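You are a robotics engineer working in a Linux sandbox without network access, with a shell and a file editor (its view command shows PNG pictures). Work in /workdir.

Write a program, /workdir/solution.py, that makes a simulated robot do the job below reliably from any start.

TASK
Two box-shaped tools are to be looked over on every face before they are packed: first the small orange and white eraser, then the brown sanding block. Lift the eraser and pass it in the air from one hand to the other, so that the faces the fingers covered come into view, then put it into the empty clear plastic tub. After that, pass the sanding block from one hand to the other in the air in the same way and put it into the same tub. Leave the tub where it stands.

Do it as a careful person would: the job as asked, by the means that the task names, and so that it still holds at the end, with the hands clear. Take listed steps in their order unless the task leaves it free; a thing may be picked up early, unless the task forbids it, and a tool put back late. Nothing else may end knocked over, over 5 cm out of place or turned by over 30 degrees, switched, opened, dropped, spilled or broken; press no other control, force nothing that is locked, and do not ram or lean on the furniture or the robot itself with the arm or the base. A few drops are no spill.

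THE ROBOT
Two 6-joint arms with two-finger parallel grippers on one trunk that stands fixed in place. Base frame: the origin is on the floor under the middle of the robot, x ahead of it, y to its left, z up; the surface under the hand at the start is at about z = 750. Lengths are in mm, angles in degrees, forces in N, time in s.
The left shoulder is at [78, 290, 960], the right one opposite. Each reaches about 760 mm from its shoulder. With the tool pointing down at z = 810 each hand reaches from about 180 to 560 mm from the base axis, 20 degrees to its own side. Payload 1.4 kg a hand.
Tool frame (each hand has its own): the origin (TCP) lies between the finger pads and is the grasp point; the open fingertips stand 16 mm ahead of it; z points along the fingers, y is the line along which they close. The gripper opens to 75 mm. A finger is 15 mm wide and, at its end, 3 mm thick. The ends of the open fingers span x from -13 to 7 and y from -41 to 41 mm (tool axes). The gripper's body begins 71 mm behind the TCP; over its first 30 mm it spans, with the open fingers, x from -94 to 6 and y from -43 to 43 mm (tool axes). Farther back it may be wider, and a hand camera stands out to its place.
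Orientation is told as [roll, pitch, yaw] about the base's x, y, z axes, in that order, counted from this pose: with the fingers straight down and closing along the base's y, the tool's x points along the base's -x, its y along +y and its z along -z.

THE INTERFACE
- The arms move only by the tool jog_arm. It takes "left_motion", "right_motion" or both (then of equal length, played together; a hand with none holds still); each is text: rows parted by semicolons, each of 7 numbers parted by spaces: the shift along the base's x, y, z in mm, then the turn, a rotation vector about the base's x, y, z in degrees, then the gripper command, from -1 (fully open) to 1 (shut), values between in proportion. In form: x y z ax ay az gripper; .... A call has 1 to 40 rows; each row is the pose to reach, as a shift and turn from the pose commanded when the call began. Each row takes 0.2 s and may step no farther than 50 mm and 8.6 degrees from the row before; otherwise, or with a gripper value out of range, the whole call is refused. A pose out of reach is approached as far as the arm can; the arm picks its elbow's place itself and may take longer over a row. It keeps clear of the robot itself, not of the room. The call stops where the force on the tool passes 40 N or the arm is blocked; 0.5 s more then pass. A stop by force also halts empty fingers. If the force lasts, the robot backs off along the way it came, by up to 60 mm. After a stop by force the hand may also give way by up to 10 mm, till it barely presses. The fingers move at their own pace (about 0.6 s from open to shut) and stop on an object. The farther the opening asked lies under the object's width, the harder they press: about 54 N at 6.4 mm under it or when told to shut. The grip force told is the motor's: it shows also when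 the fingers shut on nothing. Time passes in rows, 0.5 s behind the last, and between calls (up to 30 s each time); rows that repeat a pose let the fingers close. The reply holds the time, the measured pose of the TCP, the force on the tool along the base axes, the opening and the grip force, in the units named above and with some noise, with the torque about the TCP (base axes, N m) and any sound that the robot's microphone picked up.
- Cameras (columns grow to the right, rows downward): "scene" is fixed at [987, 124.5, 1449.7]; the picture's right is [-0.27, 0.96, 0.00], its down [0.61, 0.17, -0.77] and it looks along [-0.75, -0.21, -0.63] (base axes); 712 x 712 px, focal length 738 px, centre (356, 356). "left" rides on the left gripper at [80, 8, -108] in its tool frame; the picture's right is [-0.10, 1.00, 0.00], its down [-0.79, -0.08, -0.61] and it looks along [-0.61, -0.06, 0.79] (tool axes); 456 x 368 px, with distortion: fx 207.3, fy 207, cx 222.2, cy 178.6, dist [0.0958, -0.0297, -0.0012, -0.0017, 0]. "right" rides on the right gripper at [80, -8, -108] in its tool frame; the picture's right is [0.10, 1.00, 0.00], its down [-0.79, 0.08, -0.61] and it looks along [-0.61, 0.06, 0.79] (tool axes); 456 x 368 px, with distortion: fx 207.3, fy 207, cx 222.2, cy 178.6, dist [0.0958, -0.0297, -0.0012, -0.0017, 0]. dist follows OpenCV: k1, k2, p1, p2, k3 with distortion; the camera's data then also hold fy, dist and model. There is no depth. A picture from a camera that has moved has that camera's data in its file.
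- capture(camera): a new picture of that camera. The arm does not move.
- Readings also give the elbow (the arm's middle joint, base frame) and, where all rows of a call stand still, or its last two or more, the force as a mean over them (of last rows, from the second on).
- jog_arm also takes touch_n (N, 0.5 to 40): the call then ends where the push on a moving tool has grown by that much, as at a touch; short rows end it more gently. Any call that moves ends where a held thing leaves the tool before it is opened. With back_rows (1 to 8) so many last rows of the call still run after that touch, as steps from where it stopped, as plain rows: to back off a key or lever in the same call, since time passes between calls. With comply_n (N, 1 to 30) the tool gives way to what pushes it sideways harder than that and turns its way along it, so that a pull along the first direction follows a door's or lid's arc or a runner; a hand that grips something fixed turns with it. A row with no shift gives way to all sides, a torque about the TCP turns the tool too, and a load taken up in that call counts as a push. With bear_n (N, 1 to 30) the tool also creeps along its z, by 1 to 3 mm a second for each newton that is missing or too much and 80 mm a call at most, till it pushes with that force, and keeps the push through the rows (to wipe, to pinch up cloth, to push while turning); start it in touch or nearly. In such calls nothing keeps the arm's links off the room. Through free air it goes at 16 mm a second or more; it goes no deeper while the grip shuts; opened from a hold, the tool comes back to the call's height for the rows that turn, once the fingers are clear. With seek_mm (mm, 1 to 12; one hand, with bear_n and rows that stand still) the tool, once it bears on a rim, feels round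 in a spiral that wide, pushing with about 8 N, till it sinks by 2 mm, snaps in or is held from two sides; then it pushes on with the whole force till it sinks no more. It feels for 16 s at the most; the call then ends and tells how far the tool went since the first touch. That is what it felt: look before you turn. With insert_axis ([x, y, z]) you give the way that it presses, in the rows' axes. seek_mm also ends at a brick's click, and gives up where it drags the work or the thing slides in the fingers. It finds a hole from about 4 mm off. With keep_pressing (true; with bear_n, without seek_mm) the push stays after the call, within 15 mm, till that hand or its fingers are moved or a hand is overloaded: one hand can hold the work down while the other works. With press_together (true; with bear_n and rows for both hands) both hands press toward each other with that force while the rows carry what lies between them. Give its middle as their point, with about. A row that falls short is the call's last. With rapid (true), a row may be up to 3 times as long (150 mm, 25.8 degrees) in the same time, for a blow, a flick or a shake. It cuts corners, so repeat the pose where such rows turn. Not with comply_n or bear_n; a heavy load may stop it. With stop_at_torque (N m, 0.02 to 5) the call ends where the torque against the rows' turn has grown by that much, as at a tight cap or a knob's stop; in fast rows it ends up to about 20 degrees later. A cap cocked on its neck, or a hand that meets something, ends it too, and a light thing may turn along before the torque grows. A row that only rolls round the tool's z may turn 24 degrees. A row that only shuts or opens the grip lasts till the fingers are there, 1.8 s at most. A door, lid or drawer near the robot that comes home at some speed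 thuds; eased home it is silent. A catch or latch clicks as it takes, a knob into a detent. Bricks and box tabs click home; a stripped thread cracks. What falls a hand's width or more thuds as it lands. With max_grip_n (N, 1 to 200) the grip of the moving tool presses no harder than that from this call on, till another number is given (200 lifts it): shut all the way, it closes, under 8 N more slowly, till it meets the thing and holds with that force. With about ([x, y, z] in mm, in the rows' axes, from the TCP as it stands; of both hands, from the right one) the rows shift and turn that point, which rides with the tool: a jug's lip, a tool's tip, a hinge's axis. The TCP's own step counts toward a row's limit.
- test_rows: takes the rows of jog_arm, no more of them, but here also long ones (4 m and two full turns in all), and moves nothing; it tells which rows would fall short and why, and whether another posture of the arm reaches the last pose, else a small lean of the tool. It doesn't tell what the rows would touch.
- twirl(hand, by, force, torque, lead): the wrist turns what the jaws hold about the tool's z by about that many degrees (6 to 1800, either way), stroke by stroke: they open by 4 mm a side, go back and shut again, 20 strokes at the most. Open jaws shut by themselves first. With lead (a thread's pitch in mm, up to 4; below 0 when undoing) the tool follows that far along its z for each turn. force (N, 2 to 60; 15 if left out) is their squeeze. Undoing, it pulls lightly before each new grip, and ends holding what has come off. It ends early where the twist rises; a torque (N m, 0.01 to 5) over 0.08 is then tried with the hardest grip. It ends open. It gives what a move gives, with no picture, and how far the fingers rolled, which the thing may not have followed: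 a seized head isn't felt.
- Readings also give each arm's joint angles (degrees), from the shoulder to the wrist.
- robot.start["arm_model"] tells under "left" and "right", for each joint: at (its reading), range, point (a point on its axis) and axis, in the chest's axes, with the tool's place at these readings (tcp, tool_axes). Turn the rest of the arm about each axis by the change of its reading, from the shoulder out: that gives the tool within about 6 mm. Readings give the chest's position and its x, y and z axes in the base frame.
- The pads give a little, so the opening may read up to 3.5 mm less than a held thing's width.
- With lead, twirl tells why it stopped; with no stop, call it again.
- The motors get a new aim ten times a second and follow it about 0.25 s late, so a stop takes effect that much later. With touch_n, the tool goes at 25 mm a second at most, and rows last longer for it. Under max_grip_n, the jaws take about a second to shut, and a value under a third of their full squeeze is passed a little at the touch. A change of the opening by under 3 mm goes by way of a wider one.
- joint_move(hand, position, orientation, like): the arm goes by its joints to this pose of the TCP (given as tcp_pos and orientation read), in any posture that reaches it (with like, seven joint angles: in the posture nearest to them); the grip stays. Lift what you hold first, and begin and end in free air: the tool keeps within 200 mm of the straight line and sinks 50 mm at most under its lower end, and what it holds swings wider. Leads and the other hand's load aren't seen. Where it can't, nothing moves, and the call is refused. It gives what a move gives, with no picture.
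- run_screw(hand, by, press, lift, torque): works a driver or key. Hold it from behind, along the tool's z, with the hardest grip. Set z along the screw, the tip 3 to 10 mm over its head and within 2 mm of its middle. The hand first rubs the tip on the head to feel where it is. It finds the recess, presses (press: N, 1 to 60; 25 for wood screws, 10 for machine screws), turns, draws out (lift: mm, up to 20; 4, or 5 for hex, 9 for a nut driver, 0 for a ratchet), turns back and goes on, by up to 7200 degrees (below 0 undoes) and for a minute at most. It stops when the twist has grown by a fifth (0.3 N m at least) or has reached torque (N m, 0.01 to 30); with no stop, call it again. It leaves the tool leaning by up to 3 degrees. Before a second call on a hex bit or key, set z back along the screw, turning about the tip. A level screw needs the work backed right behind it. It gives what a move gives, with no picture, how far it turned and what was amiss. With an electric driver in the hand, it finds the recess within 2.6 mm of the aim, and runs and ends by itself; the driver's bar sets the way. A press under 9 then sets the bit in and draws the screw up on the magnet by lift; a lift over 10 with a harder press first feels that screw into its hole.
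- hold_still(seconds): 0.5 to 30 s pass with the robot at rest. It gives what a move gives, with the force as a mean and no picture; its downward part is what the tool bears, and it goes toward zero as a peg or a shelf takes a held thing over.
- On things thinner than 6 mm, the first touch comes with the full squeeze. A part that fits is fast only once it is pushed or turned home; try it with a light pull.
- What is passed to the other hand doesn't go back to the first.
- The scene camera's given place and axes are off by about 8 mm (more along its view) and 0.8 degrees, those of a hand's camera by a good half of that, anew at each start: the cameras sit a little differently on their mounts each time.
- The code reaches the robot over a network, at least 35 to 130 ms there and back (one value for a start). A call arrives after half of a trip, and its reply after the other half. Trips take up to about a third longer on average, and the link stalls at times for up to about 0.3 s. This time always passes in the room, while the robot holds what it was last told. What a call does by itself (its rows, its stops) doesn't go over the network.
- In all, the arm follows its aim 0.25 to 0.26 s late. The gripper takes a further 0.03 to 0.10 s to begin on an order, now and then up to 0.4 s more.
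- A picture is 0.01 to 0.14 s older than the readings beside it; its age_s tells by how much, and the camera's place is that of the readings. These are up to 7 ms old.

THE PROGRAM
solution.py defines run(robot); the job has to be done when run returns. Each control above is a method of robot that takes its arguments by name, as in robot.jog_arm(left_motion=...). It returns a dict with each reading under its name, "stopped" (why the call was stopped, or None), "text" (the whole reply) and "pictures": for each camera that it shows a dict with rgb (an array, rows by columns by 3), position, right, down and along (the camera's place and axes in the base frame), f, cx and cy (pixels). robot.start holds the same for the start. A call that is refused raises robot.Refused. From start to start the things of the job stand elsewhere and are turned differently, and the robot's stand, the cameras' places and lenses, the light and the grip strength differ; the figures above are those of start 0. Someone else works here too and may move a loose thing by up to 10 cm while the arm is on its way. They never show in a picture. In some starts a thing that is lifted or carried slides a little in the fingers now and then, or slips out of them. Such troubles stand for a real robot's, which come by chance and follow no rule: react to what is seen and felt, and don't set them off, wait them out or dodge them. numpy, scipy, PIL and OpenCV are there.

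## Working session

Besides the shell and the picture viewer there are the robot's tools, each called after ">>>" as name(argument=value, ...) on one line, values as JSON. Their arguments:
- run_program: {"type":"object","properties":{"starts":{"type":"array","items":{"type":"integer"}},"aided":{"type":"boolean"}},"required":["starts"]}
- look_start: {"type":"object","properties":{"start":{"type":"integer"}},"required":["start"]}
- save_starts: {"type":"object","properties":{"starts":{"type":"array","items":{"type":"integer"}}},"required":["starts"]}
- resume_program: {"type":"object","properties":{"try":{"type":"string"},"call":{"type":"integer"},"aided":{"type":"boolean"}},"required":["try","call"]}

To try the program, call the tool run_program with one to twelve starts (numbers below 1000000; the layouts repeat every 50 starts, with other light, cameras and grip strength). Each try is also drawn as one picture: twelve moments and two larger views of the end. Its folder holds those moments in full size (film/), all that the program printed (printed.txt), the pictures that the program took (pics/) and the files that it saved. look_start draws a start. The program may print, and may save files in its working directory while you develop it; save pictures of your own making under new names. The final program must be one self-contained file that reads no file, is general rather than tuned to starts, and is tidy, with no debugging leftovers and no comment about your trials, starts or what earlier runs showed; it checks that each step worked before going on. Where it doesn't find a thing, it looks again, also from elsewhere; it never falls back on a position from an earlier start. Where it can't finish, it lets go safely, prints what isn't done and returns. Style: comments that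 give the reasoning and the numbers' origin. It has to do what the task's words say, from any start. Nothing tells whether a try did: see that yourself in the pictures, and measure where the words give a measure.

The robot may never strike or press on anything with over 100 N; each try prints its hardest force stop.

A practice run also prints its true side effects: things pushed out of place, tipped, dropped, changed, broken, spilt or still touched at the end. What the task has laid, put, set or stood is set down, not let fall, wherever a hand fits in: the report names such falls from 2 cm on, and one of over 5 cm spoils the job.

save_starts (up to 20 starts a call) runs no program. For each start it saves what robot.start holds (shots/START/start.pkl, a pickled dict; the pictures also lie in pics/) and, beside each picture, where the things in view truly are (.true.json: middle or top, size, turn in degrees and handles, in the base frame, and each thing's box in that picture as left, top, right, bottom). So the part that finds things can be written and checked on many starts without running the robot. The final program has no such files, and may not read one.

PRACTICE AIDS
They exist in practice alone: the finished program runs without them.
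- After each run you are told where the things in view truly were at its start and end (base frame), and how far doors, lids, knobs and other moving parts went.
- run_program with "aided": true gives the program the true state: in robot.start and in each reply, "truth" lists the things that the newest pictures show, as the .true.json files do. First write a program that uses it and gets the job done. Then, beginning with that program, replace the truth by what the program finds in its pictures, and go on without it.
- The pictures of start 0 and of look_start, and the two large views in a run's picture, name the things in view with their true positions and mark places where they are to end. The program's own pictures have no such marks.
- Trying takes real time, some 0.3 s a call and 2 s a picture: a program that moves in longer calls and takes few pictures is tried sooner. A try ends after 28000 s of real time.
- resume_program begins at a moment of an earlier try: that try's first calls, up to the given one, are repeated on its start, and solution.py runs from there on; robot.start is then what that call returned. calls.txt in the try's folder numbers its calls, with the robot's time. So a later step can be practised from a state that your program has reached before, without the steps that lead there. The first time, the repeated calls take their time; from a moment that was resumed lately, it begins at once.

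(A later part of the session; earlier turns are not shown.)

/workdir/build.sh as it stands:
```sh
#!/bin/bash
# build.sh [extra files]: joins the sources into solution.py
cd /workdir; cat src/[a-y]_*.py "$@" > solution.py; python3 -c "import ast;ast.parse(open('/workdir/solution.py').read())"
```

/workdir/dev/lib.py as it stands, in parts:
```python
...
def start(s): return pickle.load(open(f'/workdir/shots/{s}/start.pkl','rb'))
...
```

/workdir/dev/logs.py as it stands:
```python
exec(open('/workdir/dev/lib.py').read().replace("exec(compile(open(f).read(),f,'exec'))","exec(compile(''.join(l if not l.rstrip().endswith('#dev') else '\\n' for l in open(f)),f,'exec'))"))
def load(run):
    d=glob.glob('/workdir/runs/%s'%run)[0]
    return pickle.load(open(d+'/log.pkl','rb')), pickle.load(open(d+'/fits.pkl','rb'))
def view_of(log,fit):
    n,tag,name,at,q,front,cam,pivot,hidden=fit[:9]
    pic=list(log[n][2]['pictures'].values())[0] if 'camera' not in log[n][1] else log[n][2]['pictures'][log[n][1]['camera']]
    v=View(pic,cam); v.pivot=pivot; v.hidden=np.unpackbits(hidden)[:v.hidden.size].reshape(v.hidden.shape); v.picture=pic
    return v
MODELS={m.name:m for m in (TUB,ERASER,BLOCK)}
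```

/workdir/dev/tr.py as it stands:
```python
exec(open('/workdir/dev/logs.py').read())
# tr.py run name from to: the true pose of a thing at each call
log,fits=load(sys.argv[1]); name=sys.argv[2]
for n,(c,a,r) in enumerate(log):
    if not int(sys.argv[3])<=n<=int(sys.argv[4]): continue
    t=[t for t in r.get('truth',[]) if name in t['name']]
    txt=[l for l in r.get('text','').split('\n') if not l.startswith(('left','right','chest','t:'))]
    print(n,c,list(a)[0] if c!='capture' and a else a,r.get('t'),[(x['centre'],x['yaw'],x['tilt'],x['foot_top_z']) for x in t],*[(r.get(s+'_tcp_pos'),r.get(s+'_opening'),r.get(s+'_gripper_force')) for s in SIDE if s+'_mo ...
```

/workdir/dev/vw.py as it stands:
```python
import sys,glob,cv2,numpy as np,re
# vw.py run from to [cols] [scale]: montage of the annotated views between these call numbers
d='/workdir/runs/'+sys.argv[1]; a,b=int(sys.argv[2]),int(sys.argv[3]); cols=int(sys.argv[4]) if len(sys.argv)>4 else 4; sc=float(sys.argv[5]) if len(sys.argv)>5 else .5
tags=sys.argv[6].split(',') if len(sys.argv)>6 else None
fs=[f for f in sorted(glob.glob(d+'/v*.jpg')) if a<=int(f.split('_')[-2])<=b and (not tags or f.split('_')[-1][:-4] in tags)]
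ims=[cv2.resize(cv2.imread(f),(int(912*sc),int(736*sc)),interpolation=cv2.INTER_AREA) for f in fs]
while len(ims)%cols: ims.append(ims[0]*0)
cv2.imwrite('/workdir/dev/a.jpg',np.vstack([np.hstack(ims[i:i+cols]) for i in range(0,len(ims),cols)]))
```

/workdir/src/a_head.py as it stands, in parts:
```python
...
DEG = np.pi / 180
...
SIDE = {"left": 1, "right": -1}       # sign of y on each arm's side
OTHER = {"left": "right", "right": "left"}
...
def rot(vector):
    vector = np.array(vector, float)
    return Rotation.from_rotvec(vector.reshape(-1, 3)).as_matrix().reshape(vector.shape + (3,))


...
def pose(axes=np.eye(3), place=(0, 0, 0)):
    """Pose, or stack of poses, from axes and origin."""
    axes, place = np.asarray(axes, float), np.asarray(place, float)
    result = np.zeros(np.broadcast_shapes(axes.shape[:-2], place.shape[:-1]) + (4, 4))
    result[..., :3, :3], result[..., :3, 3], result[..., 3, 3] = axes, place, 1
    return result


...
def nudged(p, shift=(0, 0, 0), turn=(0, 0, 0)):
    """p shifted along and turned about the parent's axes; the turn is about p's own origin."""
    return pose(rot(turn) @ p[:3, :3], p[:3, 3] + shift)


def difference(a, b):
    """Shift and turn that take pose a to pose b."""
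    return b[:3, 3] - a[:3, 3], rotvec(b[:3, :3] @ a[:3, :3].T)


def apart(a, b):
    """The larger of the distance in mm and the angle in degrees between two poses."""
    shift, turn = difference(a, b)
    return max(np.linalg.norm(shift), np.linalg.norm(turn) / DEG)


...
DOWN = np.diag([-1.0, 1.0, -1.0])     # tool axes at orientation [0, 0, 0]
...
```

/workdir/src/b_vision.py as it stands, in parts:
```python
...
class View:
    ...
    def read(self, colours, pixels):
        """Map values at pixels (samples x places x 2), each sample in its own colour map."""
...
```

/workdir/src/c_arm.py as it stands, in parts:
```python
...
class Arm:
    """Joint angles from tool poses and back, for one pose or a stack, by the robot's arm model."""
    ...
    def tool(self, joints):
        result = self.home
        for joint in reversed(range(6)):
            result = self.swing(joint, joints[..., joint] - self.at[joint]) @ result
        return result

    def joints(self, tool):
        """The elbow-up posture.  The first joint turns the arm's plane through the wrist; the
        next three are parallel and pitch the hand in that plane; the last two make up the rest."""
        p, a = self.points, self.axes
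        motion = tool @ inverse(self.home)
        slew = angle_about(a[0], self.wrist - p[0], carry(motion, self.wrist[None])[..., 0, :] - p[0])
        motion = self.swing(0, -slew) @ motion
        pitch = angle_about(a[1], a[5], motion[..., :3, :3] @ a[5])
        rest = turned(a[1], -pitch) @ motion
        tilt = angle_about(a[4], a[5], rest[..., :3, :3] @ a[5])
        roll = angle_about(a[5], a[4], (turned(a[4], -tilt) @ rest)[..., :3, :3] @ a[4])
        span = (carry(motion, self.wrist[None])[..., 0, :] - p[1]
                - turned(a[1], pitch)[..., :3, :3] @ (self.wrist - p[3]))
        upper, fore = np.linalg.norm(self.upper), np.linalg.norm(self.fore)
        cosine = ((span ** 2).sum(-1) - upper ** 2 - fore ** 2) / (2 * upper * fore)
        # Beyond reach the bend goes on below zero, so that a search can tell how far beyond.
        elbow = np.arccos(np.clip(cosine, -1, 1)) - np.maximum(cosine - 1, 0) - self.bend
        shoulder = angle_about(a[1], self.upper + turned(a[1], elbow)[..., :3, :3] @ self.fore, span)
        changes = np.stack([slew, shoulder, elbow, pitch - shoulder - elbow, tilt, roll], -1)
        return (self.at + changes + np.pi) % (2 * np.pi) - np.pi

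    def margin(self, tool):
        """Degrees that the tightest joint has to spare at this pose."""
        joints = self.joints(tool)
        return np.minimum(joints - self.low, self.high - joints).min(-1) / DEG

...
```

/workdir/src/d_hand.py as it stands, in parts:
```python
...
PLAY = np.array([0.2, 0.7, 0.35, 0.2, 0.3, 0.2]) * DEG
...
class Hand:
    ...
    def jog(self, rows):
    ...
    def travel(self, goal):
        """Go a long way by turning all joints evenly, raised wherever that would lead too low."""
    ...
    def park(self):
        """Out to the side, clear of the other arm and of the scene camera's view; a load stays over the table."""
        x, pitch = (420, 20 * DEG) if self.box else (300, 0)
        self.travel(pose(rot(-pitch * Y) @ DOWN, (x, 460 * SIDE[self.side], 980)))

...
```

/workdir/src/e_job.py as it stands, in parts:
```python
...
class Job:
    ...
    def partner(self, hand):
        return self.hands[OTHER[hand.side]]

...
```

```bash
cd /workdir; python3 - <<'E'
import re
p='src/c_arm.py'; s=open(p).read()
s=s.replace("elbow = np.arccos(np.clip(cosine, -1, 1)) - np.maximum(cosine - 1, 0) - self.bend","elbow = np.arccos(np.clip(cosine, -1, 1)) - np.tanh(np.maximum(cosine - 1, 0)) - self.bend")
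open(p,'w').write(s)
E
cat > dev/x_pace.py <<'E'
def run(robot):
    job=Job(robot); rng=np.random.default_rng(1); res=[]
    for side,base in (('left',(560,340,890)),('right',(450,-150,890))):
        h=job.hands[side]; job.partner(h).park()
        b=pose(rot(-12*DEG*Y)@DOWN,base); h.travel(b)
        for rep in range(7):
            for mode in ('now','slow','slower','ease'):
                goal=nudged(b,rng.uniform(-10,10,3),rng.uniform(-1.5,1.5,3)*DEG); errs=[]
                for t in range(3):
                    wanted=h.arm.joints(goal); error=wanted-h.arm.joints(h.tool)
                    beyond=np.where(np.abs(error)>0.05*DEG,np.sign(error)*PLAY-h.slack,0)
                    a=h.tool; e=h.arm.tool(wanted+beyond); sh,tu=difference(a,e)
                    n=max(1,int(np.linalg.norm(sh)/8+1)) if mode=='now' else int(np.linalg.norm(sh)/8)+{'slow':4,'slower':8,'ease':6}[mode]
                    share=np.arange(1,n+1)/n
                    if mode=='ease': share=1-(1-share)**2
                    before=h.arm.joints(a)
                    h.jog([(*(k*sh),*(k*tu/DEG)) for k in share])
                    asked=h.arm.joints(e)-before; moved=h.arm.joints(h.tool)-before
                    h.slack=np.where(np.abs(moved)>0.25*PLAY,np.sign(moved)*PLAY,np.clip(h.slack+asked-moved,-PLAY,PLAY))
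                    errs.append(apart(h.tool,goal)); res.append((side,mode,t,errs[-1],asked/DEG,moved/DEG,error/DEG))
    import pickle; pickle.dump(res,open('res.pkl','wb'))
    for side in SIDE:
        for mode in ('now','slow','slower','ease'):
            print(side,mode,[(round(float(np.sqrt(np.mean(np.square(v)))),1),round(float(max(v)),1)) for v in ([r[3] for r in res if r[:3]==(side,mode,t)] for t in range(3))])
def note(*a): pass
def show(*a,**k): pass
E
./build.sh dev/x_pace.py
```

```text
(no output)
```

>>> run_program(starts=[25,4], aided=true)

```text
start 25: the program ran to its end; ended at 313 s after 172 calls; force stops 0; side effects: none; picture: runs/015_start25/film.png
truly, at the start (base frame, mm): eraser middle [530.0, -163.0, 756.0], turned 168.0 degrees; scrap tub middle [583.0, 46.0, 785.0], turned 120.0 degrees; sanding block middle [528.0, 335.0, 765.0], turned 39.0 degrees
truly, at the end (base frame, mm): eraser middle [530.0, -163.0, 756.0], turned 168.0 degrees; scrap tub middle [583.0, 46.0, 785.0], turned 120.0 degrees; sanding block middle [528.0, 335.0, 765.0], turned 39.0 degrees; foam flower middle [909.0, -145.0, 791.0], turned 90.0 degrees; foam flower middle [906.0, -67.0, 791.0], turned 90.0 degrees; foam flower middle [911.0, -223.0, 791.0], turned 90.0 degrees; foam tulip middle [921.0, -95.0, 807.0], turned 90.0 degrees; foam offcut middle [778.0, 133.0, 789.0], turned 3.0 degrees
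left now [(6.6, 10.8), (9.4, 18.2), (9.4, 20.5)]
left slow [(9.6, 18.2), (9.5, 17.0), (10.9, 22.6)]
left slower [(23.2, 47.6), (12.0, 24.7), (15.4, 34.6)]
left ease [(13.1, 31.8), (3.9, 5.9), (7.6, 16.8)]
right now [(1.8, 3.3), (1.2, 1.6), (1.7, 2.9)]
right slow [(1.6, 2.2), (2.1, 4.1), (1.6, 2.4)]
right slower [(1.9, 2.7), (2.6, 3.8), (2.5, 4.1)]
right ease [(2.1, 3.9), (2.0, 3.8), (2.6, 4.6)]

start 4: the program crashed; ended at 12 s after 6 calls; force stops 1, the hardest at 40 N; side effects: none; picture: runs/015_start4/film.png
truly, at the start (base frame, mm): eraser middle [466.0, -195.0, 756.0], turned -94.0 degrees; scrap tub middle [566.0, -18.0, 785.0], turned 2.0 degrees; sanding block middle [457.0, 200.0, 765.0], turned 117.0 degrees
truly, at the end (base frame, mm): eraser middle [466.0, -195.0, 756.0], turned -94.0 degrees; scrap tub middle [566.0, -18.0, 785.0], turned 2.0 degrees; sanding block middle [457.0, 200.0, 765.0], turned 117.0 degrees; foam offcut middle [779.0, 251.0, 819.0], turned 96.0 degrees; foam offcut middle [792.0, 317.0, 786.0], turned 65.0 degrees; foam offcut middle [804.0, 229.0, 810.0], turned 144.0 degrees; foam sheet offcut middle [774.0, 482.0, 766.0], turned 102.0 degrees; foam offcut middle [778.0, 133.0, 789.0], turned 3.0 degrees; foam offcut middle [878.0, 257.0, 828.0], turned 121.0 degrees; foam offcut middle [822.0, 129.0, 823.0], turned 94.0 degrees; foam offcut middle [880.0, 238.0, 806.0], turned 101.0 degrees; foam offcut middle [831.0, 122.0, 806.0], turned 67.0 degrees; flattened carton middle [957.0, 427.0, 753.0], turned 90.0 degrees; candle stub middle [981.0, 307.0, 801.0], turned 90.0 degrees; unpainted foam leaf middle [960.0, 149.0, 800.0], turned 15.0 degrees
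Traceback (most recent call last):
  File "solution.py", line 1633, in run
    h.jog([(*(k*sh),*(k*tu/DEG)) for k in share])
    ~~~~~^^^^^^^^^^^^^^^^^^^^^^^^^^^^^^^^^^^^^^^^
  File "solution.py", line 1095, in jog
    raise Trouble("the %s hand was stopped: %s" % (self.side, self.readings["stopped"]))
<run_path>.Trouble: the left hand was stopped: stopped in row 6 (left hand): the force on the tool passed its limit at 40 N (the readings are from after the stop); the commanded pose is now the measured one
```

```bash
cd /workdir; ls runs/015_start25 runs/015_start4; cat runs/015_start4/calls.txt | cut -c1-420; python3 - <<'E'
exec(open('/workdir/dev/logs.py').read())
np.set_printoptions(precision=2,suppress=True,linewidth=200)
res=pickle.load(open('/workdir/runs/015_start25/res.pkl','rb'))
for r in res[:24]: print(r[0],r[1],r[2],'%.1f'%r[3],'asked',r[4],'moved',r[5])
st=pickle.load(open('/workdir/shots/25/start.pkl','rb')); a=Arm(st,'left')
for p in ((560,340,890),(570,350,900),(545,350,812),(532,343,877)):
    b=pose(rot(-12*DEG*Y)@DOWN,p); print(p,a.joints(b)/DEG,a.margin(b))
E
```

```text
runs/015_start25:
calls.txt
film
film.png
pics
printed.txt
res.pkl
solution.py

runs/015_start4:
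calls.txt
film
film.png
pics
printed.txt
solution.py
1 1.2 s jog_arm
2 7.0 s jog_arm
3 8.0 s jog_arm
4 9.0 s jog_arm
5 9.8 s jog_arm
6 12.0 s jog_arm
left now 0 6.8 asked [-0.81 -2.09  4.57 -3.53  1.4  -1.59] moved [-0.93  0.09  3.65 -2.72  0.69 -1.91]
left now 1 5.1 asked [ 0.52 -0.78  0.22 -0.8   0.11  0.72] moved [ 0.31 -1.49  0.65 -1.6   0.36  0.07]
left now 2 4.1 asked [-0.59  2.11 -1.13  1.2  -0.85  0.25] moved [-0.27  0.54 -0.98  1.08 -0.26  0.31]
left slow 0 10.1 asked [  0.85  10.02 -20.49  12.44  -2.42   1.19] moved [  0.39   8.87 -18.27   8.81  -2.58   1.17]
left slow 1 15.9 asked [ 0.06  1.15 -2.22  3.63  0.76  0.02] moved [ 0.25  1.46 -1.07 -0.62  0.34  0.24]
left slow 2 22.6 asked [-0.59 -1.71 -1.15  4.66 -0.79 -0.63] moved [-0.3  -2.06 -0.99  0.67 -0.28 -0.34]
left slower 0 47.6 asked [ -0.45 -10.45  25.25 -11.26   1.58  -1.05] moved [-0.52 -8.8  25.25 -1.37  1.05 -0.8 ]
left slower 1 4.8 asked [ 0.47 -1.65 -1.4  -9.49 -0.67 -0.25] moved [ 0.29 -1.9  -0.89 -9.96 -0.15 -0.34]
left slower 2 7.1 asked [-0.62  1.65  0.88  0.87  0.67  0.49] moved [-0.43  0.38  0.97  0.85  0.05  0.12]
left ease 0 1.8 asked [ 1.6   0.77 -5.24  3.51  0.18  2.73] moved [ 1.17  0.18 -3.56  2.53  0.51  2.62]
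left ease 1 4.2 asked [ 0.03  0.59 -0.98  0.97 -0.92  0.1 ] moved [ 0.09  0.47 -1.58  1.14 -0.48  0.09]
left ease 2 7.5 asked [-0.46  0.12  1.3  -0.56  0.76  0.01] moved [-0.17  0.89  0.72  0.07  0.48  0.5 ]
left now 0 10.8 asked [ -0.81   5.55 -11.87   3.55  -1.2   -1.8 ] moved [ -0.69   5.58 -13.11   3.59  -1.03  -1.41]
left now 1 15.3 asked [-0.12 -0.03  2.64 -0.04  1.03  0.01] moved [-0.1   1.14  2.89  0.15  0.46 -0.06]
left now 2 20.5 asked [-0.02 -2.57 -1.65 -0.59 -0.03  0.47] moved [-0.13 -3.   -1.79 -0.33  0.27  0.05]
left slow 0 2.1 asked [ 2.32 -0.87  6.33 -0.7   1.59  1.31] moved [ 2.04 -0.75  5.41 -0.13  1.53  1.14]
left slow 1 6.0 asked [-0.51 -0.12  0.22 -0.57  0.07  0.17] moved [-0.31 -0.28  1.82 -1.54 -0.08  0.09]
left slow 2 1.0 asked [ 0.6   1.56 -2.3   1.37  0.75  0.08] moved [ 0.33  0.85 -2.97  1.69  0.69  0.04]
left slower 0 2.8 asked [-2.27 -6.25 10.66 -5.32 -3.62 -1.81] moved [-1.87 -4.68 10.25 -5.03 -2.91 -1.16]
left slower 1 1.9 asked [ 0.01 -0.17 -0.99  0.51 -0.11 -0.25] moved [-0.04 -0.4  -0.24 -0.04 -0.13 -0.42]
left slower 2 0.6 asked [ 0.04  1.63 -0.05  0.15  0.02  0.57] moved [ 0.01 -0.04  0.36 -0.12 -0.24  0.2 ]
left ease 0 2.4 asked [  1.51   5.3  -12.37   6.4    2.32   0.54] moved [  1.18   5.13 -11.85   6.3    2.02   0.67]
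left ease 1 2.3 asked [ 0.01  0.17  0.88 -0.7  -0.9  -0.54] moved [ 0.08  1.08 -1.1   0.34 -0.33 -0.22]
left ease 2 1.5 asked [-0.47 -2.31  1.98 -1.04  0.03  0.48] moved [-0.25 -1.62  2.81 -1.47 -0.23 -0.05]
(560, 340, 890) [-4.47 58.43 37.14 72.46 89.07 -4.39] 1.3728217234753735
(570, 350, 900) [-5.48 69.87 12.44 85.74 88.86 -5.38] -23.323775726870807
(545, 350, 812) [-5.76 54.49 62.38 51.19 88.8  -5.65] 26.614459949128474
(532, 343, 877) [-5.08 47.7  59.82 60.53 88.94 -5.  ] 24.054815332105893
```

View /workdir/runs/015_start4/film.png

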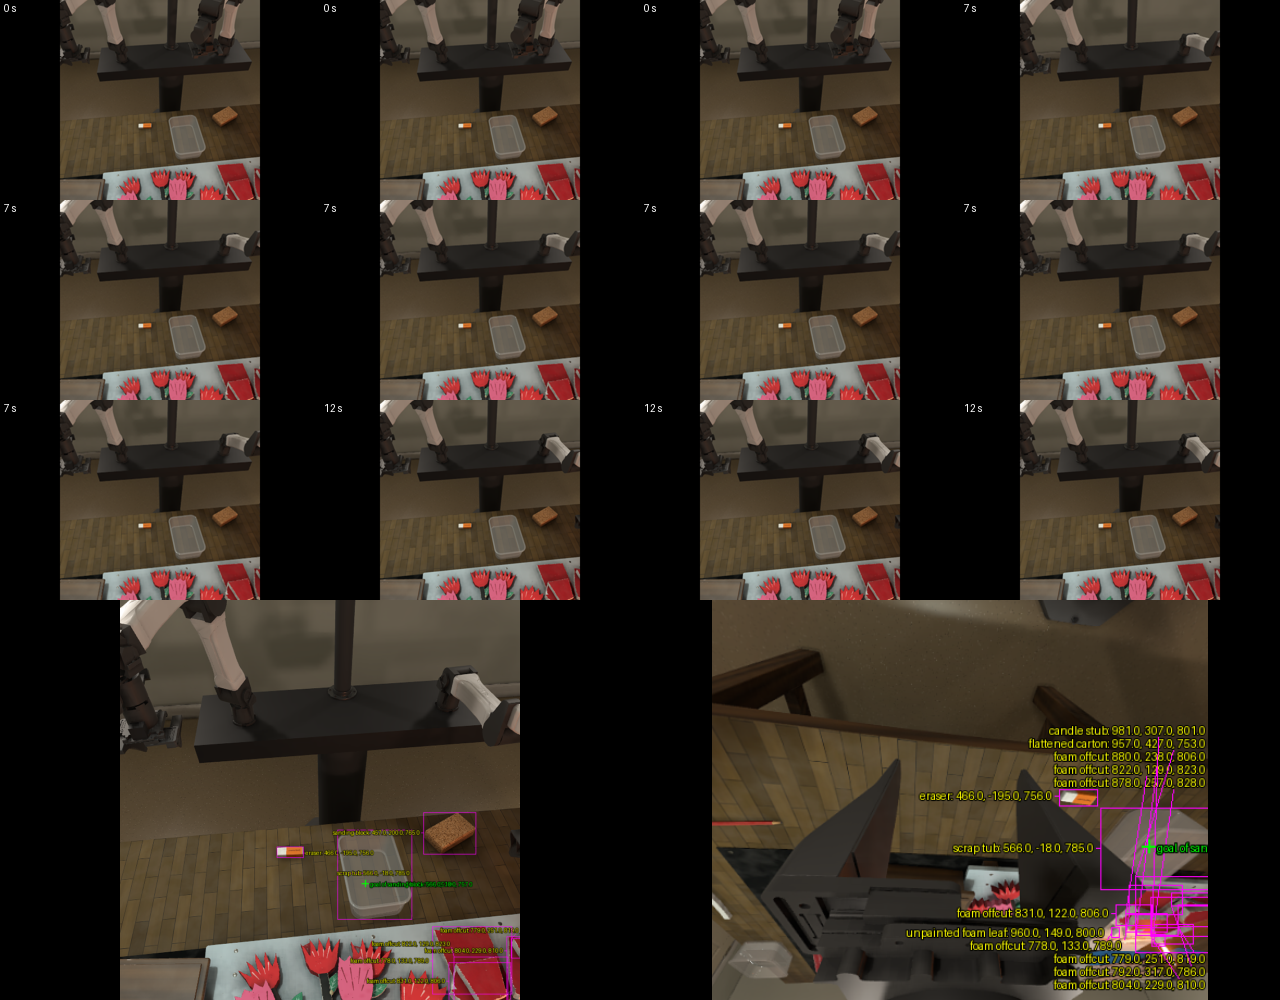

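```bash
cd /workdir; grep -n 'load\|TROUBLE\|pass \|closed' runs/014_start6/notes.txt | cut -c1-150 | sed -n 12,70p; python3 dev/vw.py 014_start6 85 175 4 0.45 load,same; python3 dev/tr.py 014_start6 sanding 92 108 | cut -c1-200
```

```text
82:[64] load left 1.00 [16.8  0.  11.7] [-0.  17.3 -0. ] op 10.70
88:[68] load left 1.00 [16.7  0.  12.1] [-0.  17.4 -0. ] op 10.70
93:[71] load left 0.99 [16.7  0.  12. ] [-0.  17.4 -0. ] op 10.70
97:[73] load left 0.94 [16.4  0.  12.3] [-0. 17. -0.] op 10.70
127:[95] closed left 61.00 [28.3  0.   3.8]
128:[98] load left 0.94 [29.5  0.   3.8] [-0.  -1.9  0. ] op 61.00
131:[100] load left 0.75 [29.5  0.   3.8] [-0.  -1.9  0. ] op 61.00
133:[103] pass 0.58 [ 15.5 -14.4  -7.8] [-1.3 -2.2  2.1]
134:[103] TROUBLE the right hand does not see the sanding block
139:[108] load left 0.47 [29.5  0.   3.8] [-0.  -1.9  0. ] op 61.00
142:[110] load left 0.75 [29.5  0.   3.8] [-0.  -1.9  0. ] op 61.00
144:[112] pass 0.59 [ 15.4 -14.7  -8.1] [-1.2 -1.8  2.3]
145:[112] TROUBLE the right hand does not see the sanding block
150:[117] load left 0.41 [29.5  0.   3.8] [-0.  -1.9  0. ] op 61.00
153:[119] load left 0.72 [29.5  0.   3.8] [-0.  -1.9  0. ] op 61.00
155:[121] pass 0.63 [ 14.5  16.5 -27. ] [-9.5 -9.5  6.3]
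158:[123] TROUBLE the sanding block is not where the right hand last saw it
163:[129] load left 0.47 [29.5  0.   3.8] [-0.  -1.9  0. ] op 61.00
166:[131] load left 0.75 [29.5  0.   3.8] [-0.  -1.9  0. ] op 61.00
168:[133] pass 0.64 [24.5  2.2 -9.7] [ 15.8 -10.7 -14.5]
178:[141] TROUBLE the sanding block is not where the right hand last saw it
183:[147] load left 0.45 [29.5  0.   3.8] [-0.  -1.9  0. ] op 61.00
186:[149] load left 0.78 [29.5  0.   3.8] [-0.  -1.9  0. ] op 61.00
188:[151] pass 0.53 [ 18.7 -14.2 -12.8] [-2.3 -4.   4.2]
189:[151] TROUBLE the right hand does not see the sanding block
194:[156] load left 0.48 [29.5  0.   3.8] [-0.  -1.9  0. ] op 61.00
197:[158] load left 0.79 [39.5  0.  21.7] [ -0. -20.   0.] op 60.80
198:[158] TROUBLE the sanding block has shifted in the left hand
199:[160] load left 0.83 [39.5  0.  21.7] [ -0. -20.   0.] op 60.80
202:[162] load left 0.88 [39.5  0.  21.7] [ -0. -20.   0.] op 60.80
204:[164] pass 0.67 [ 26.8  20.4 -47.2] [0.6 2.3 0.5]
217:[175] closed right 29.00 [18.6  0.   6.1]
219:[180] load right 0.76 [18.6  0.   6.1] [ 0.   9.8 -0. ] op 29.00
222:[182] load right 0.86 [18.6  0.   6.1] [ 0.   9.8 -0. ] op 28.80
228:[186] load right 0.87 [18.6  0.   6.1] [ 0.   9.8 -0. ] op 28.80
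233:[189] load right 0.87 [18.6  0.   6.1] [ 0.   9.8 -0. ] op 28.80
92 capture {'camera': 'left'} None [([377.0, 220.0, 765.0], -14.0, 0, [750.0, 780.0])]  taken
93 jog_arm left_motion 179.1 [([377.0, 220.0, 765.0], -14.0, 0, [750.0, 780.0])] ([405.7, 201.6, 768.6], 74.7, 0.1) 
94 capture {'camera': 'left'} None [([377.0, 220.0, 765.0], -14.0, 0, [750.0, 780.0])]  taken
95 jog_arm left_motion 180.7 [([377.0, 221.0, 765.0], -13.0, 0, [750.0, 780.0])] ([407.0, 202.5, 768.8], 61.0, 60.1) 
96 capture {'camera': 'left'} None [([377.0, 221.0, 765.0], -13.0, 0, [750.0, 780.0])]  taken
97 jog_arm left_motion 182.8 [([376.0, 221.0, 866.0], -13.0, 1, [849.0, 882.0])] ([405.4, 203.3, 870.7], 61.0, 60.0) 
98 capture {'camera': 'left'} None [([376.0, 221.0, 866.0], -13.0, 1, [849.0, 882.0])]  taken
99 jog_arm left_motion 187.1 [([511.0, -180.0, 904.0], 75.0, 89, [841.0, 967.0])] ([475.1, -177.5, 973.9], 61.0, 59.7) 
100 capture {'camera': 'left'} None [([511.0, -180.0, 904.0], 75.0, 89, [840.0, 967.0])]  taken
101 jog_arm right_motion 189.1 [([511.0, -180.0, 904.0], 75.0, 89, [840.0, 967.0])] ([298.6, -461.7, 987.9], 55.7, 0.1) 
102 jog_arm right_motion 193.3 [([511.0, -180.0, 903.0], 75.0, 89, [840.0, 967.0])] ([456.1, -266.7, 990.7], 55.7, 0.2) 
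103 capture {'camera': 'right'} None [([511.0, -180.0, 903.0], 75.0, 89, [840.0, 967.0])]  taken
104 hold_still seconds 195.6 [([511.0, -180.0, 903.0], 75.0, 89, [840.0, 966.0])] 
105 jog_arm left_motion 200.6 [([393.0, 442.0, 954.0], 4.0, 16, [922.0, 985.0])] ([421.7, 458.4, 974.3], 61.0, 59.8) 
106 jog_arm right_motion 204.9 [([393.0, 442.0, 954.0], 4.0, 16, [922.0, 985.0])] ([304.7, -457.9, 975.9], 55.7, 0.1) 
107 capture {'camera': 'scene'} None [([393.0, 442.0, 954.0], 4.0, 16, [922.0, 985.0])]  taken
108 capture {'camera': 'left'} None [([393.0, 442.0, 954.0], 4.0, 16, [922.0, 985.0])]  taken
```

View /workdir/dev/a.jpg

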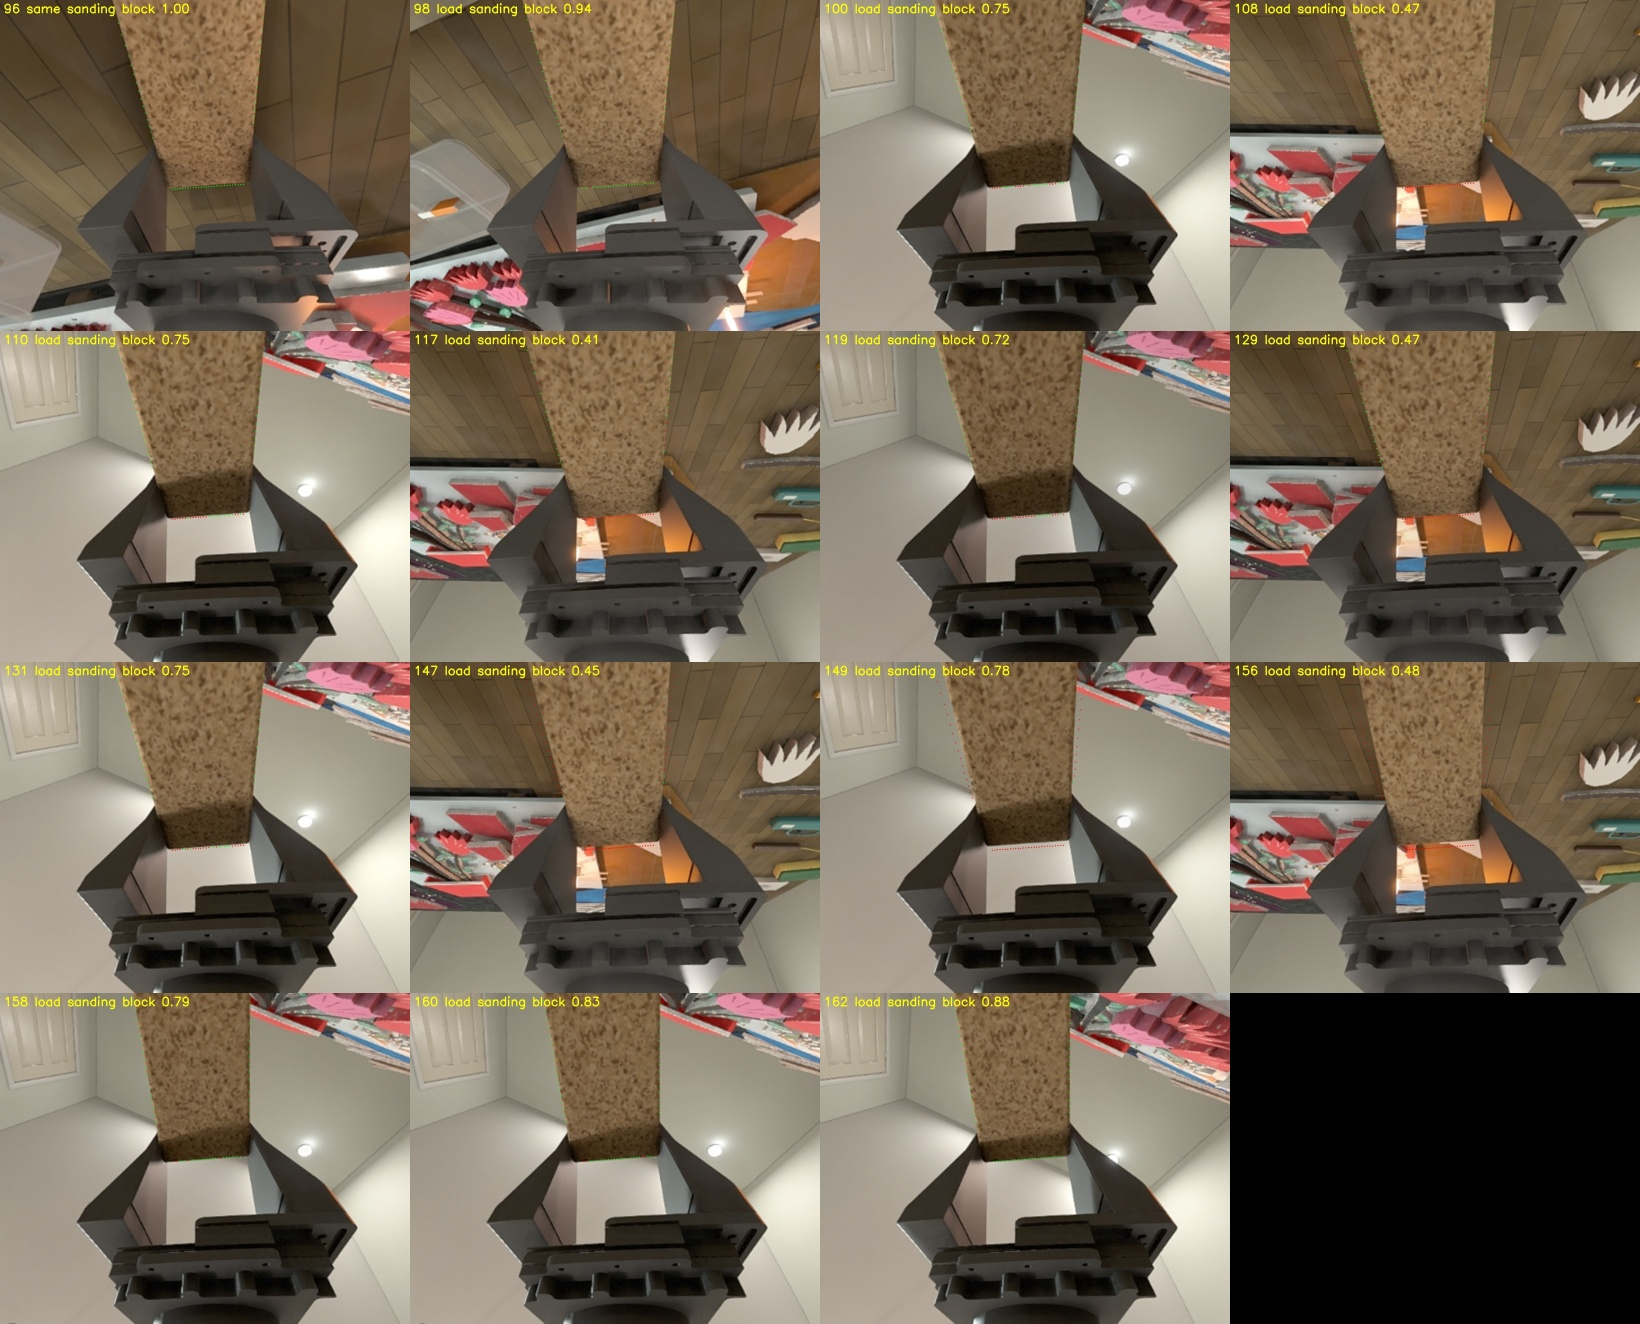

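```bash
cd /workdir; python3 - <<'E'
exec(open('/workdir/dev/logs.py').read())
np.set_printoptions(precision=0,suppress=True,linewidth=200)
for run in sorted(glob.glob('/workdir/runs/01[234]_*')):
    try: log,fits=load(run.split('/')[-1])
    except Exception as e: continue
    for f in fits:
        if f[1]!='pass' or len(f)<10 or f[9] is None: continue
        n=f[0]; r=log[n][2]; t=[t for t in r.get('truth',[]) if f[2] in t['name']]
        if not t: continue
        taker=log[n][1]['camera']; giver=OTHER[taker]
        rr=[x[2] for x in log[:n] if 'left_tcp_pos' in x[2]][-1]
        c=np.array(t[0]['centre'])
        print(run[-11:],n,f[2][:6],giver[0],'q %.2f'%f[4],'true-guess',c-f[9][:3,3],'seen-true',f[3][:3,3]-c,'giver',np.delete(rr[giver+'_joint angles'],2),'taker',np.delete(rr[taker+'_joint angles'],2))
E
```

```text
/013_start1 20 eraser r q 1.00 true-guess [ 1. -1. -5.] seen-true [-2.  4.  4.] giver [ 60.  48.  93. -59. 138.  24.] taker [-19.  23.  93.  66.  40.  84.]
/013_start1 62 sandin l q 1.00 true-guess [ 10.   5. -13.] seen-true [4. 0. 4.] giver [ 59.  47.  91. -56. 137.  24.] taker [-17.  24.  89.  68.  44.  83.]
/013_start2 35 eraser r q 1.00 true-guess [-9. -2.  9.] seen-true [ 3. -6.  8.] giver [ 61.  48.  92. -59. 137.  21.] taker [-19.  21.  91.  68.  43.  85.]
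/013_start2 89 sandin l q 0.93 true-guess [-25.  -1.  20.] seen-true [-2.  7.  3.] giver [ 63.  48.  90. -61. 140.  16.] taker [-23.  20.  96.  74.  43.  87.]
013_start28 75 eraser r q 0.59 true-guess [-12.  -2.  12.] seen-true [  4. -23.   3.] giver [ 63.  48.  89. -60. 141.  22.] taker [-23.  23.  92.  76.  39.  86.]
013_start28 84 eraser r q 0.70 true-guess [-13.  -2.  12.] seen-true [  3. -22.   6.] giver [ 63.  49.  90. -60. 142.  21.] taker [-23.  25.  92.  76.  38.  83.]
013_start28 130 sandin l q 1.00 true-guess [-1.  1.  1.] seen-true [7. 5. 0.] giver [ 60.  48.  89. -56. 138.  22.] taker [-19.  24.  90.  70.  43.  84.]
014_start23 124 eraser r q 0.95 true-guess [-7. -2.  7.] seen-true [-6. -3. -6.] giver [ 63.  49.  90. -61. 141.  21.] taker [-22.  23.  90.  75.  40.  86.]
014_start23 193 sandin l q 1.00 true-guess [ 3.  3. -9.] seen-true [ 2.  4. -5.] giver [ 59.  47.  92. -55. 136.  26.] taker [-18.  23.  93.  65.  43.  83.]
014_start25 35 eraser r q 0.85 true-guess [-3. -2. -2.] seen-true [-8. -1. 11.] giver [ 61.  48.  90. -58. 137.  19.] taker [-19.  24.  88.  69.  42.  84.]
014_start25 249 sandin l q 1.00 true-guess [  5.  -1. -11.] seen-true [1. 1. 7.] giver [ 62.  47.  90. -59. 139.  14.] taker [-20.  20.  93.  73.  48.  86.]
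014_start28 64 eraser r q 0.94 true-guess [-11.  -1.  14.] seen-true [-4.  3. 11.] giver [ 61.  47.  88. -52. 138.  20.] taker [-18.  24.  85.  73.  45.  85.]
014_start28 120 sandin l q 1.00 true-guess [-1.  1. -0.] seen-true [8. 4. 3.] giver [ 59.  48.  91. -54. 137.  31.] taker [-20.  29.  91.  68.  35.  78.]
014_start37 106 eraser r q 1.00 true-guess [  8.  -5. -17.] seen-true [ 5. -3.  8.] giver [ 60.  46.  94. -59. 138.  29.] taker [-18.  23.  90.  69.  40.  84.]
014_start37 161 sandin l q 1.00 true-guess [-14.   3.   8.] seen-true [11. -8.  2.] giver [ 61.  48.  89. -58. 138.  18.] taker [-21.  23.  92.  72.  42.  86.]
/014_start4 27 eraser r q 1.00 true-guess [ 4. -3. -9.] seen-true [-6.  4.  9.] giver [ 62.  47.  90. -56. 139.  19.] taker [-18.  23.  88.  71.  45.  84.]
/014_start4 79 sandin l q 0.77 true-guess [ 19.   6. -26.] seen-true [-6. -6.  8.] giver [ 60.  47.  89. -54. 138.  20.] taker [-16.  23.  86.  70.  52.  86.]
/014_start6 44 eraser r q 0.98 true-guess [-2. -1. -1.] seen-true [-12.   6.  18.] giver [ 58.  48.  90. -51. 137.  31.] taker [-13.  24.  84.  60.  50.  69.]
/014_start6 103 sandin l q 0.58 true-guess [ 35.  14. -46.] seen-true [-19. -29.  38.] giver [ 59.  46.  93. -54. 136.  28.] taker [-18.  25.  91.  65.  42.  81.]
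/014_start6 112 sandin l q 0.59 true-guess [ 34.  14. -45.] seen-true [-19. -28.  37.] giver [ 59.  46.  93. -54. 136.  28.] taker [-18.  25.  92.  66.  42.  80.]
/014_start6 121 sandin l q 0.63 true-guess [ 34.  13. -46.] seen-true [-19.   4.  19.] giver [ 59.  47.  92. -54. 136.  27.] taker [-18.  25.  91.  66.  42.  79.]
/014_start6 133 sandin l q 0.64 true-guess [ 34.  13. -45.] seen-true [-10. -11.  36.] giver [ 59.  47.  92. -54. 136.  28.] taker [-19.  26.  90.  68.  42.  79.]
/014_start6 151 sandin l q 0.53 true-guess [ 40.  11. -47.] seen-true [-21. -25.  34.] giver [ 59.  47.  93. -54. 136.  28.] taker [-18.  24.  92.  65.  42.  80.]
/014_start6 164 sandin l q 0.67 true-guess [ 31.  15. -47.] seen-true [-4.  5.  0.] giver [ 58.  47.  94. -53. 136.  33.] taker [-17.  30.  84.  63.  45.  67.]
```

```bash
cd /workdir; python3 - <<'E'
import glob,cv2,numpy as np
fs=[f for r in ('013_start2','013_start28','014_start25','014_start37','014_start4') for f in sorted(glob.glob('runs/%s/v*_pass.jpg'%r))]+sorted(glob.glob('runs/014_start6/v*_pass.jpg'))[::3]
ims=[cv2.resize(cv2.imread(f),None,fx=.42,fy=.42,interpolation=cv2.INTER_AREA) for f in fs]
while len(ims)%4: ims.append(ims[0]*0)
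cv2.imwrite('dev/a.jpg',np.vstack([np.hstack(ims[i:i+4]) for i in range(0,len(ims),4)]))
E
```

```text
(no output)
```

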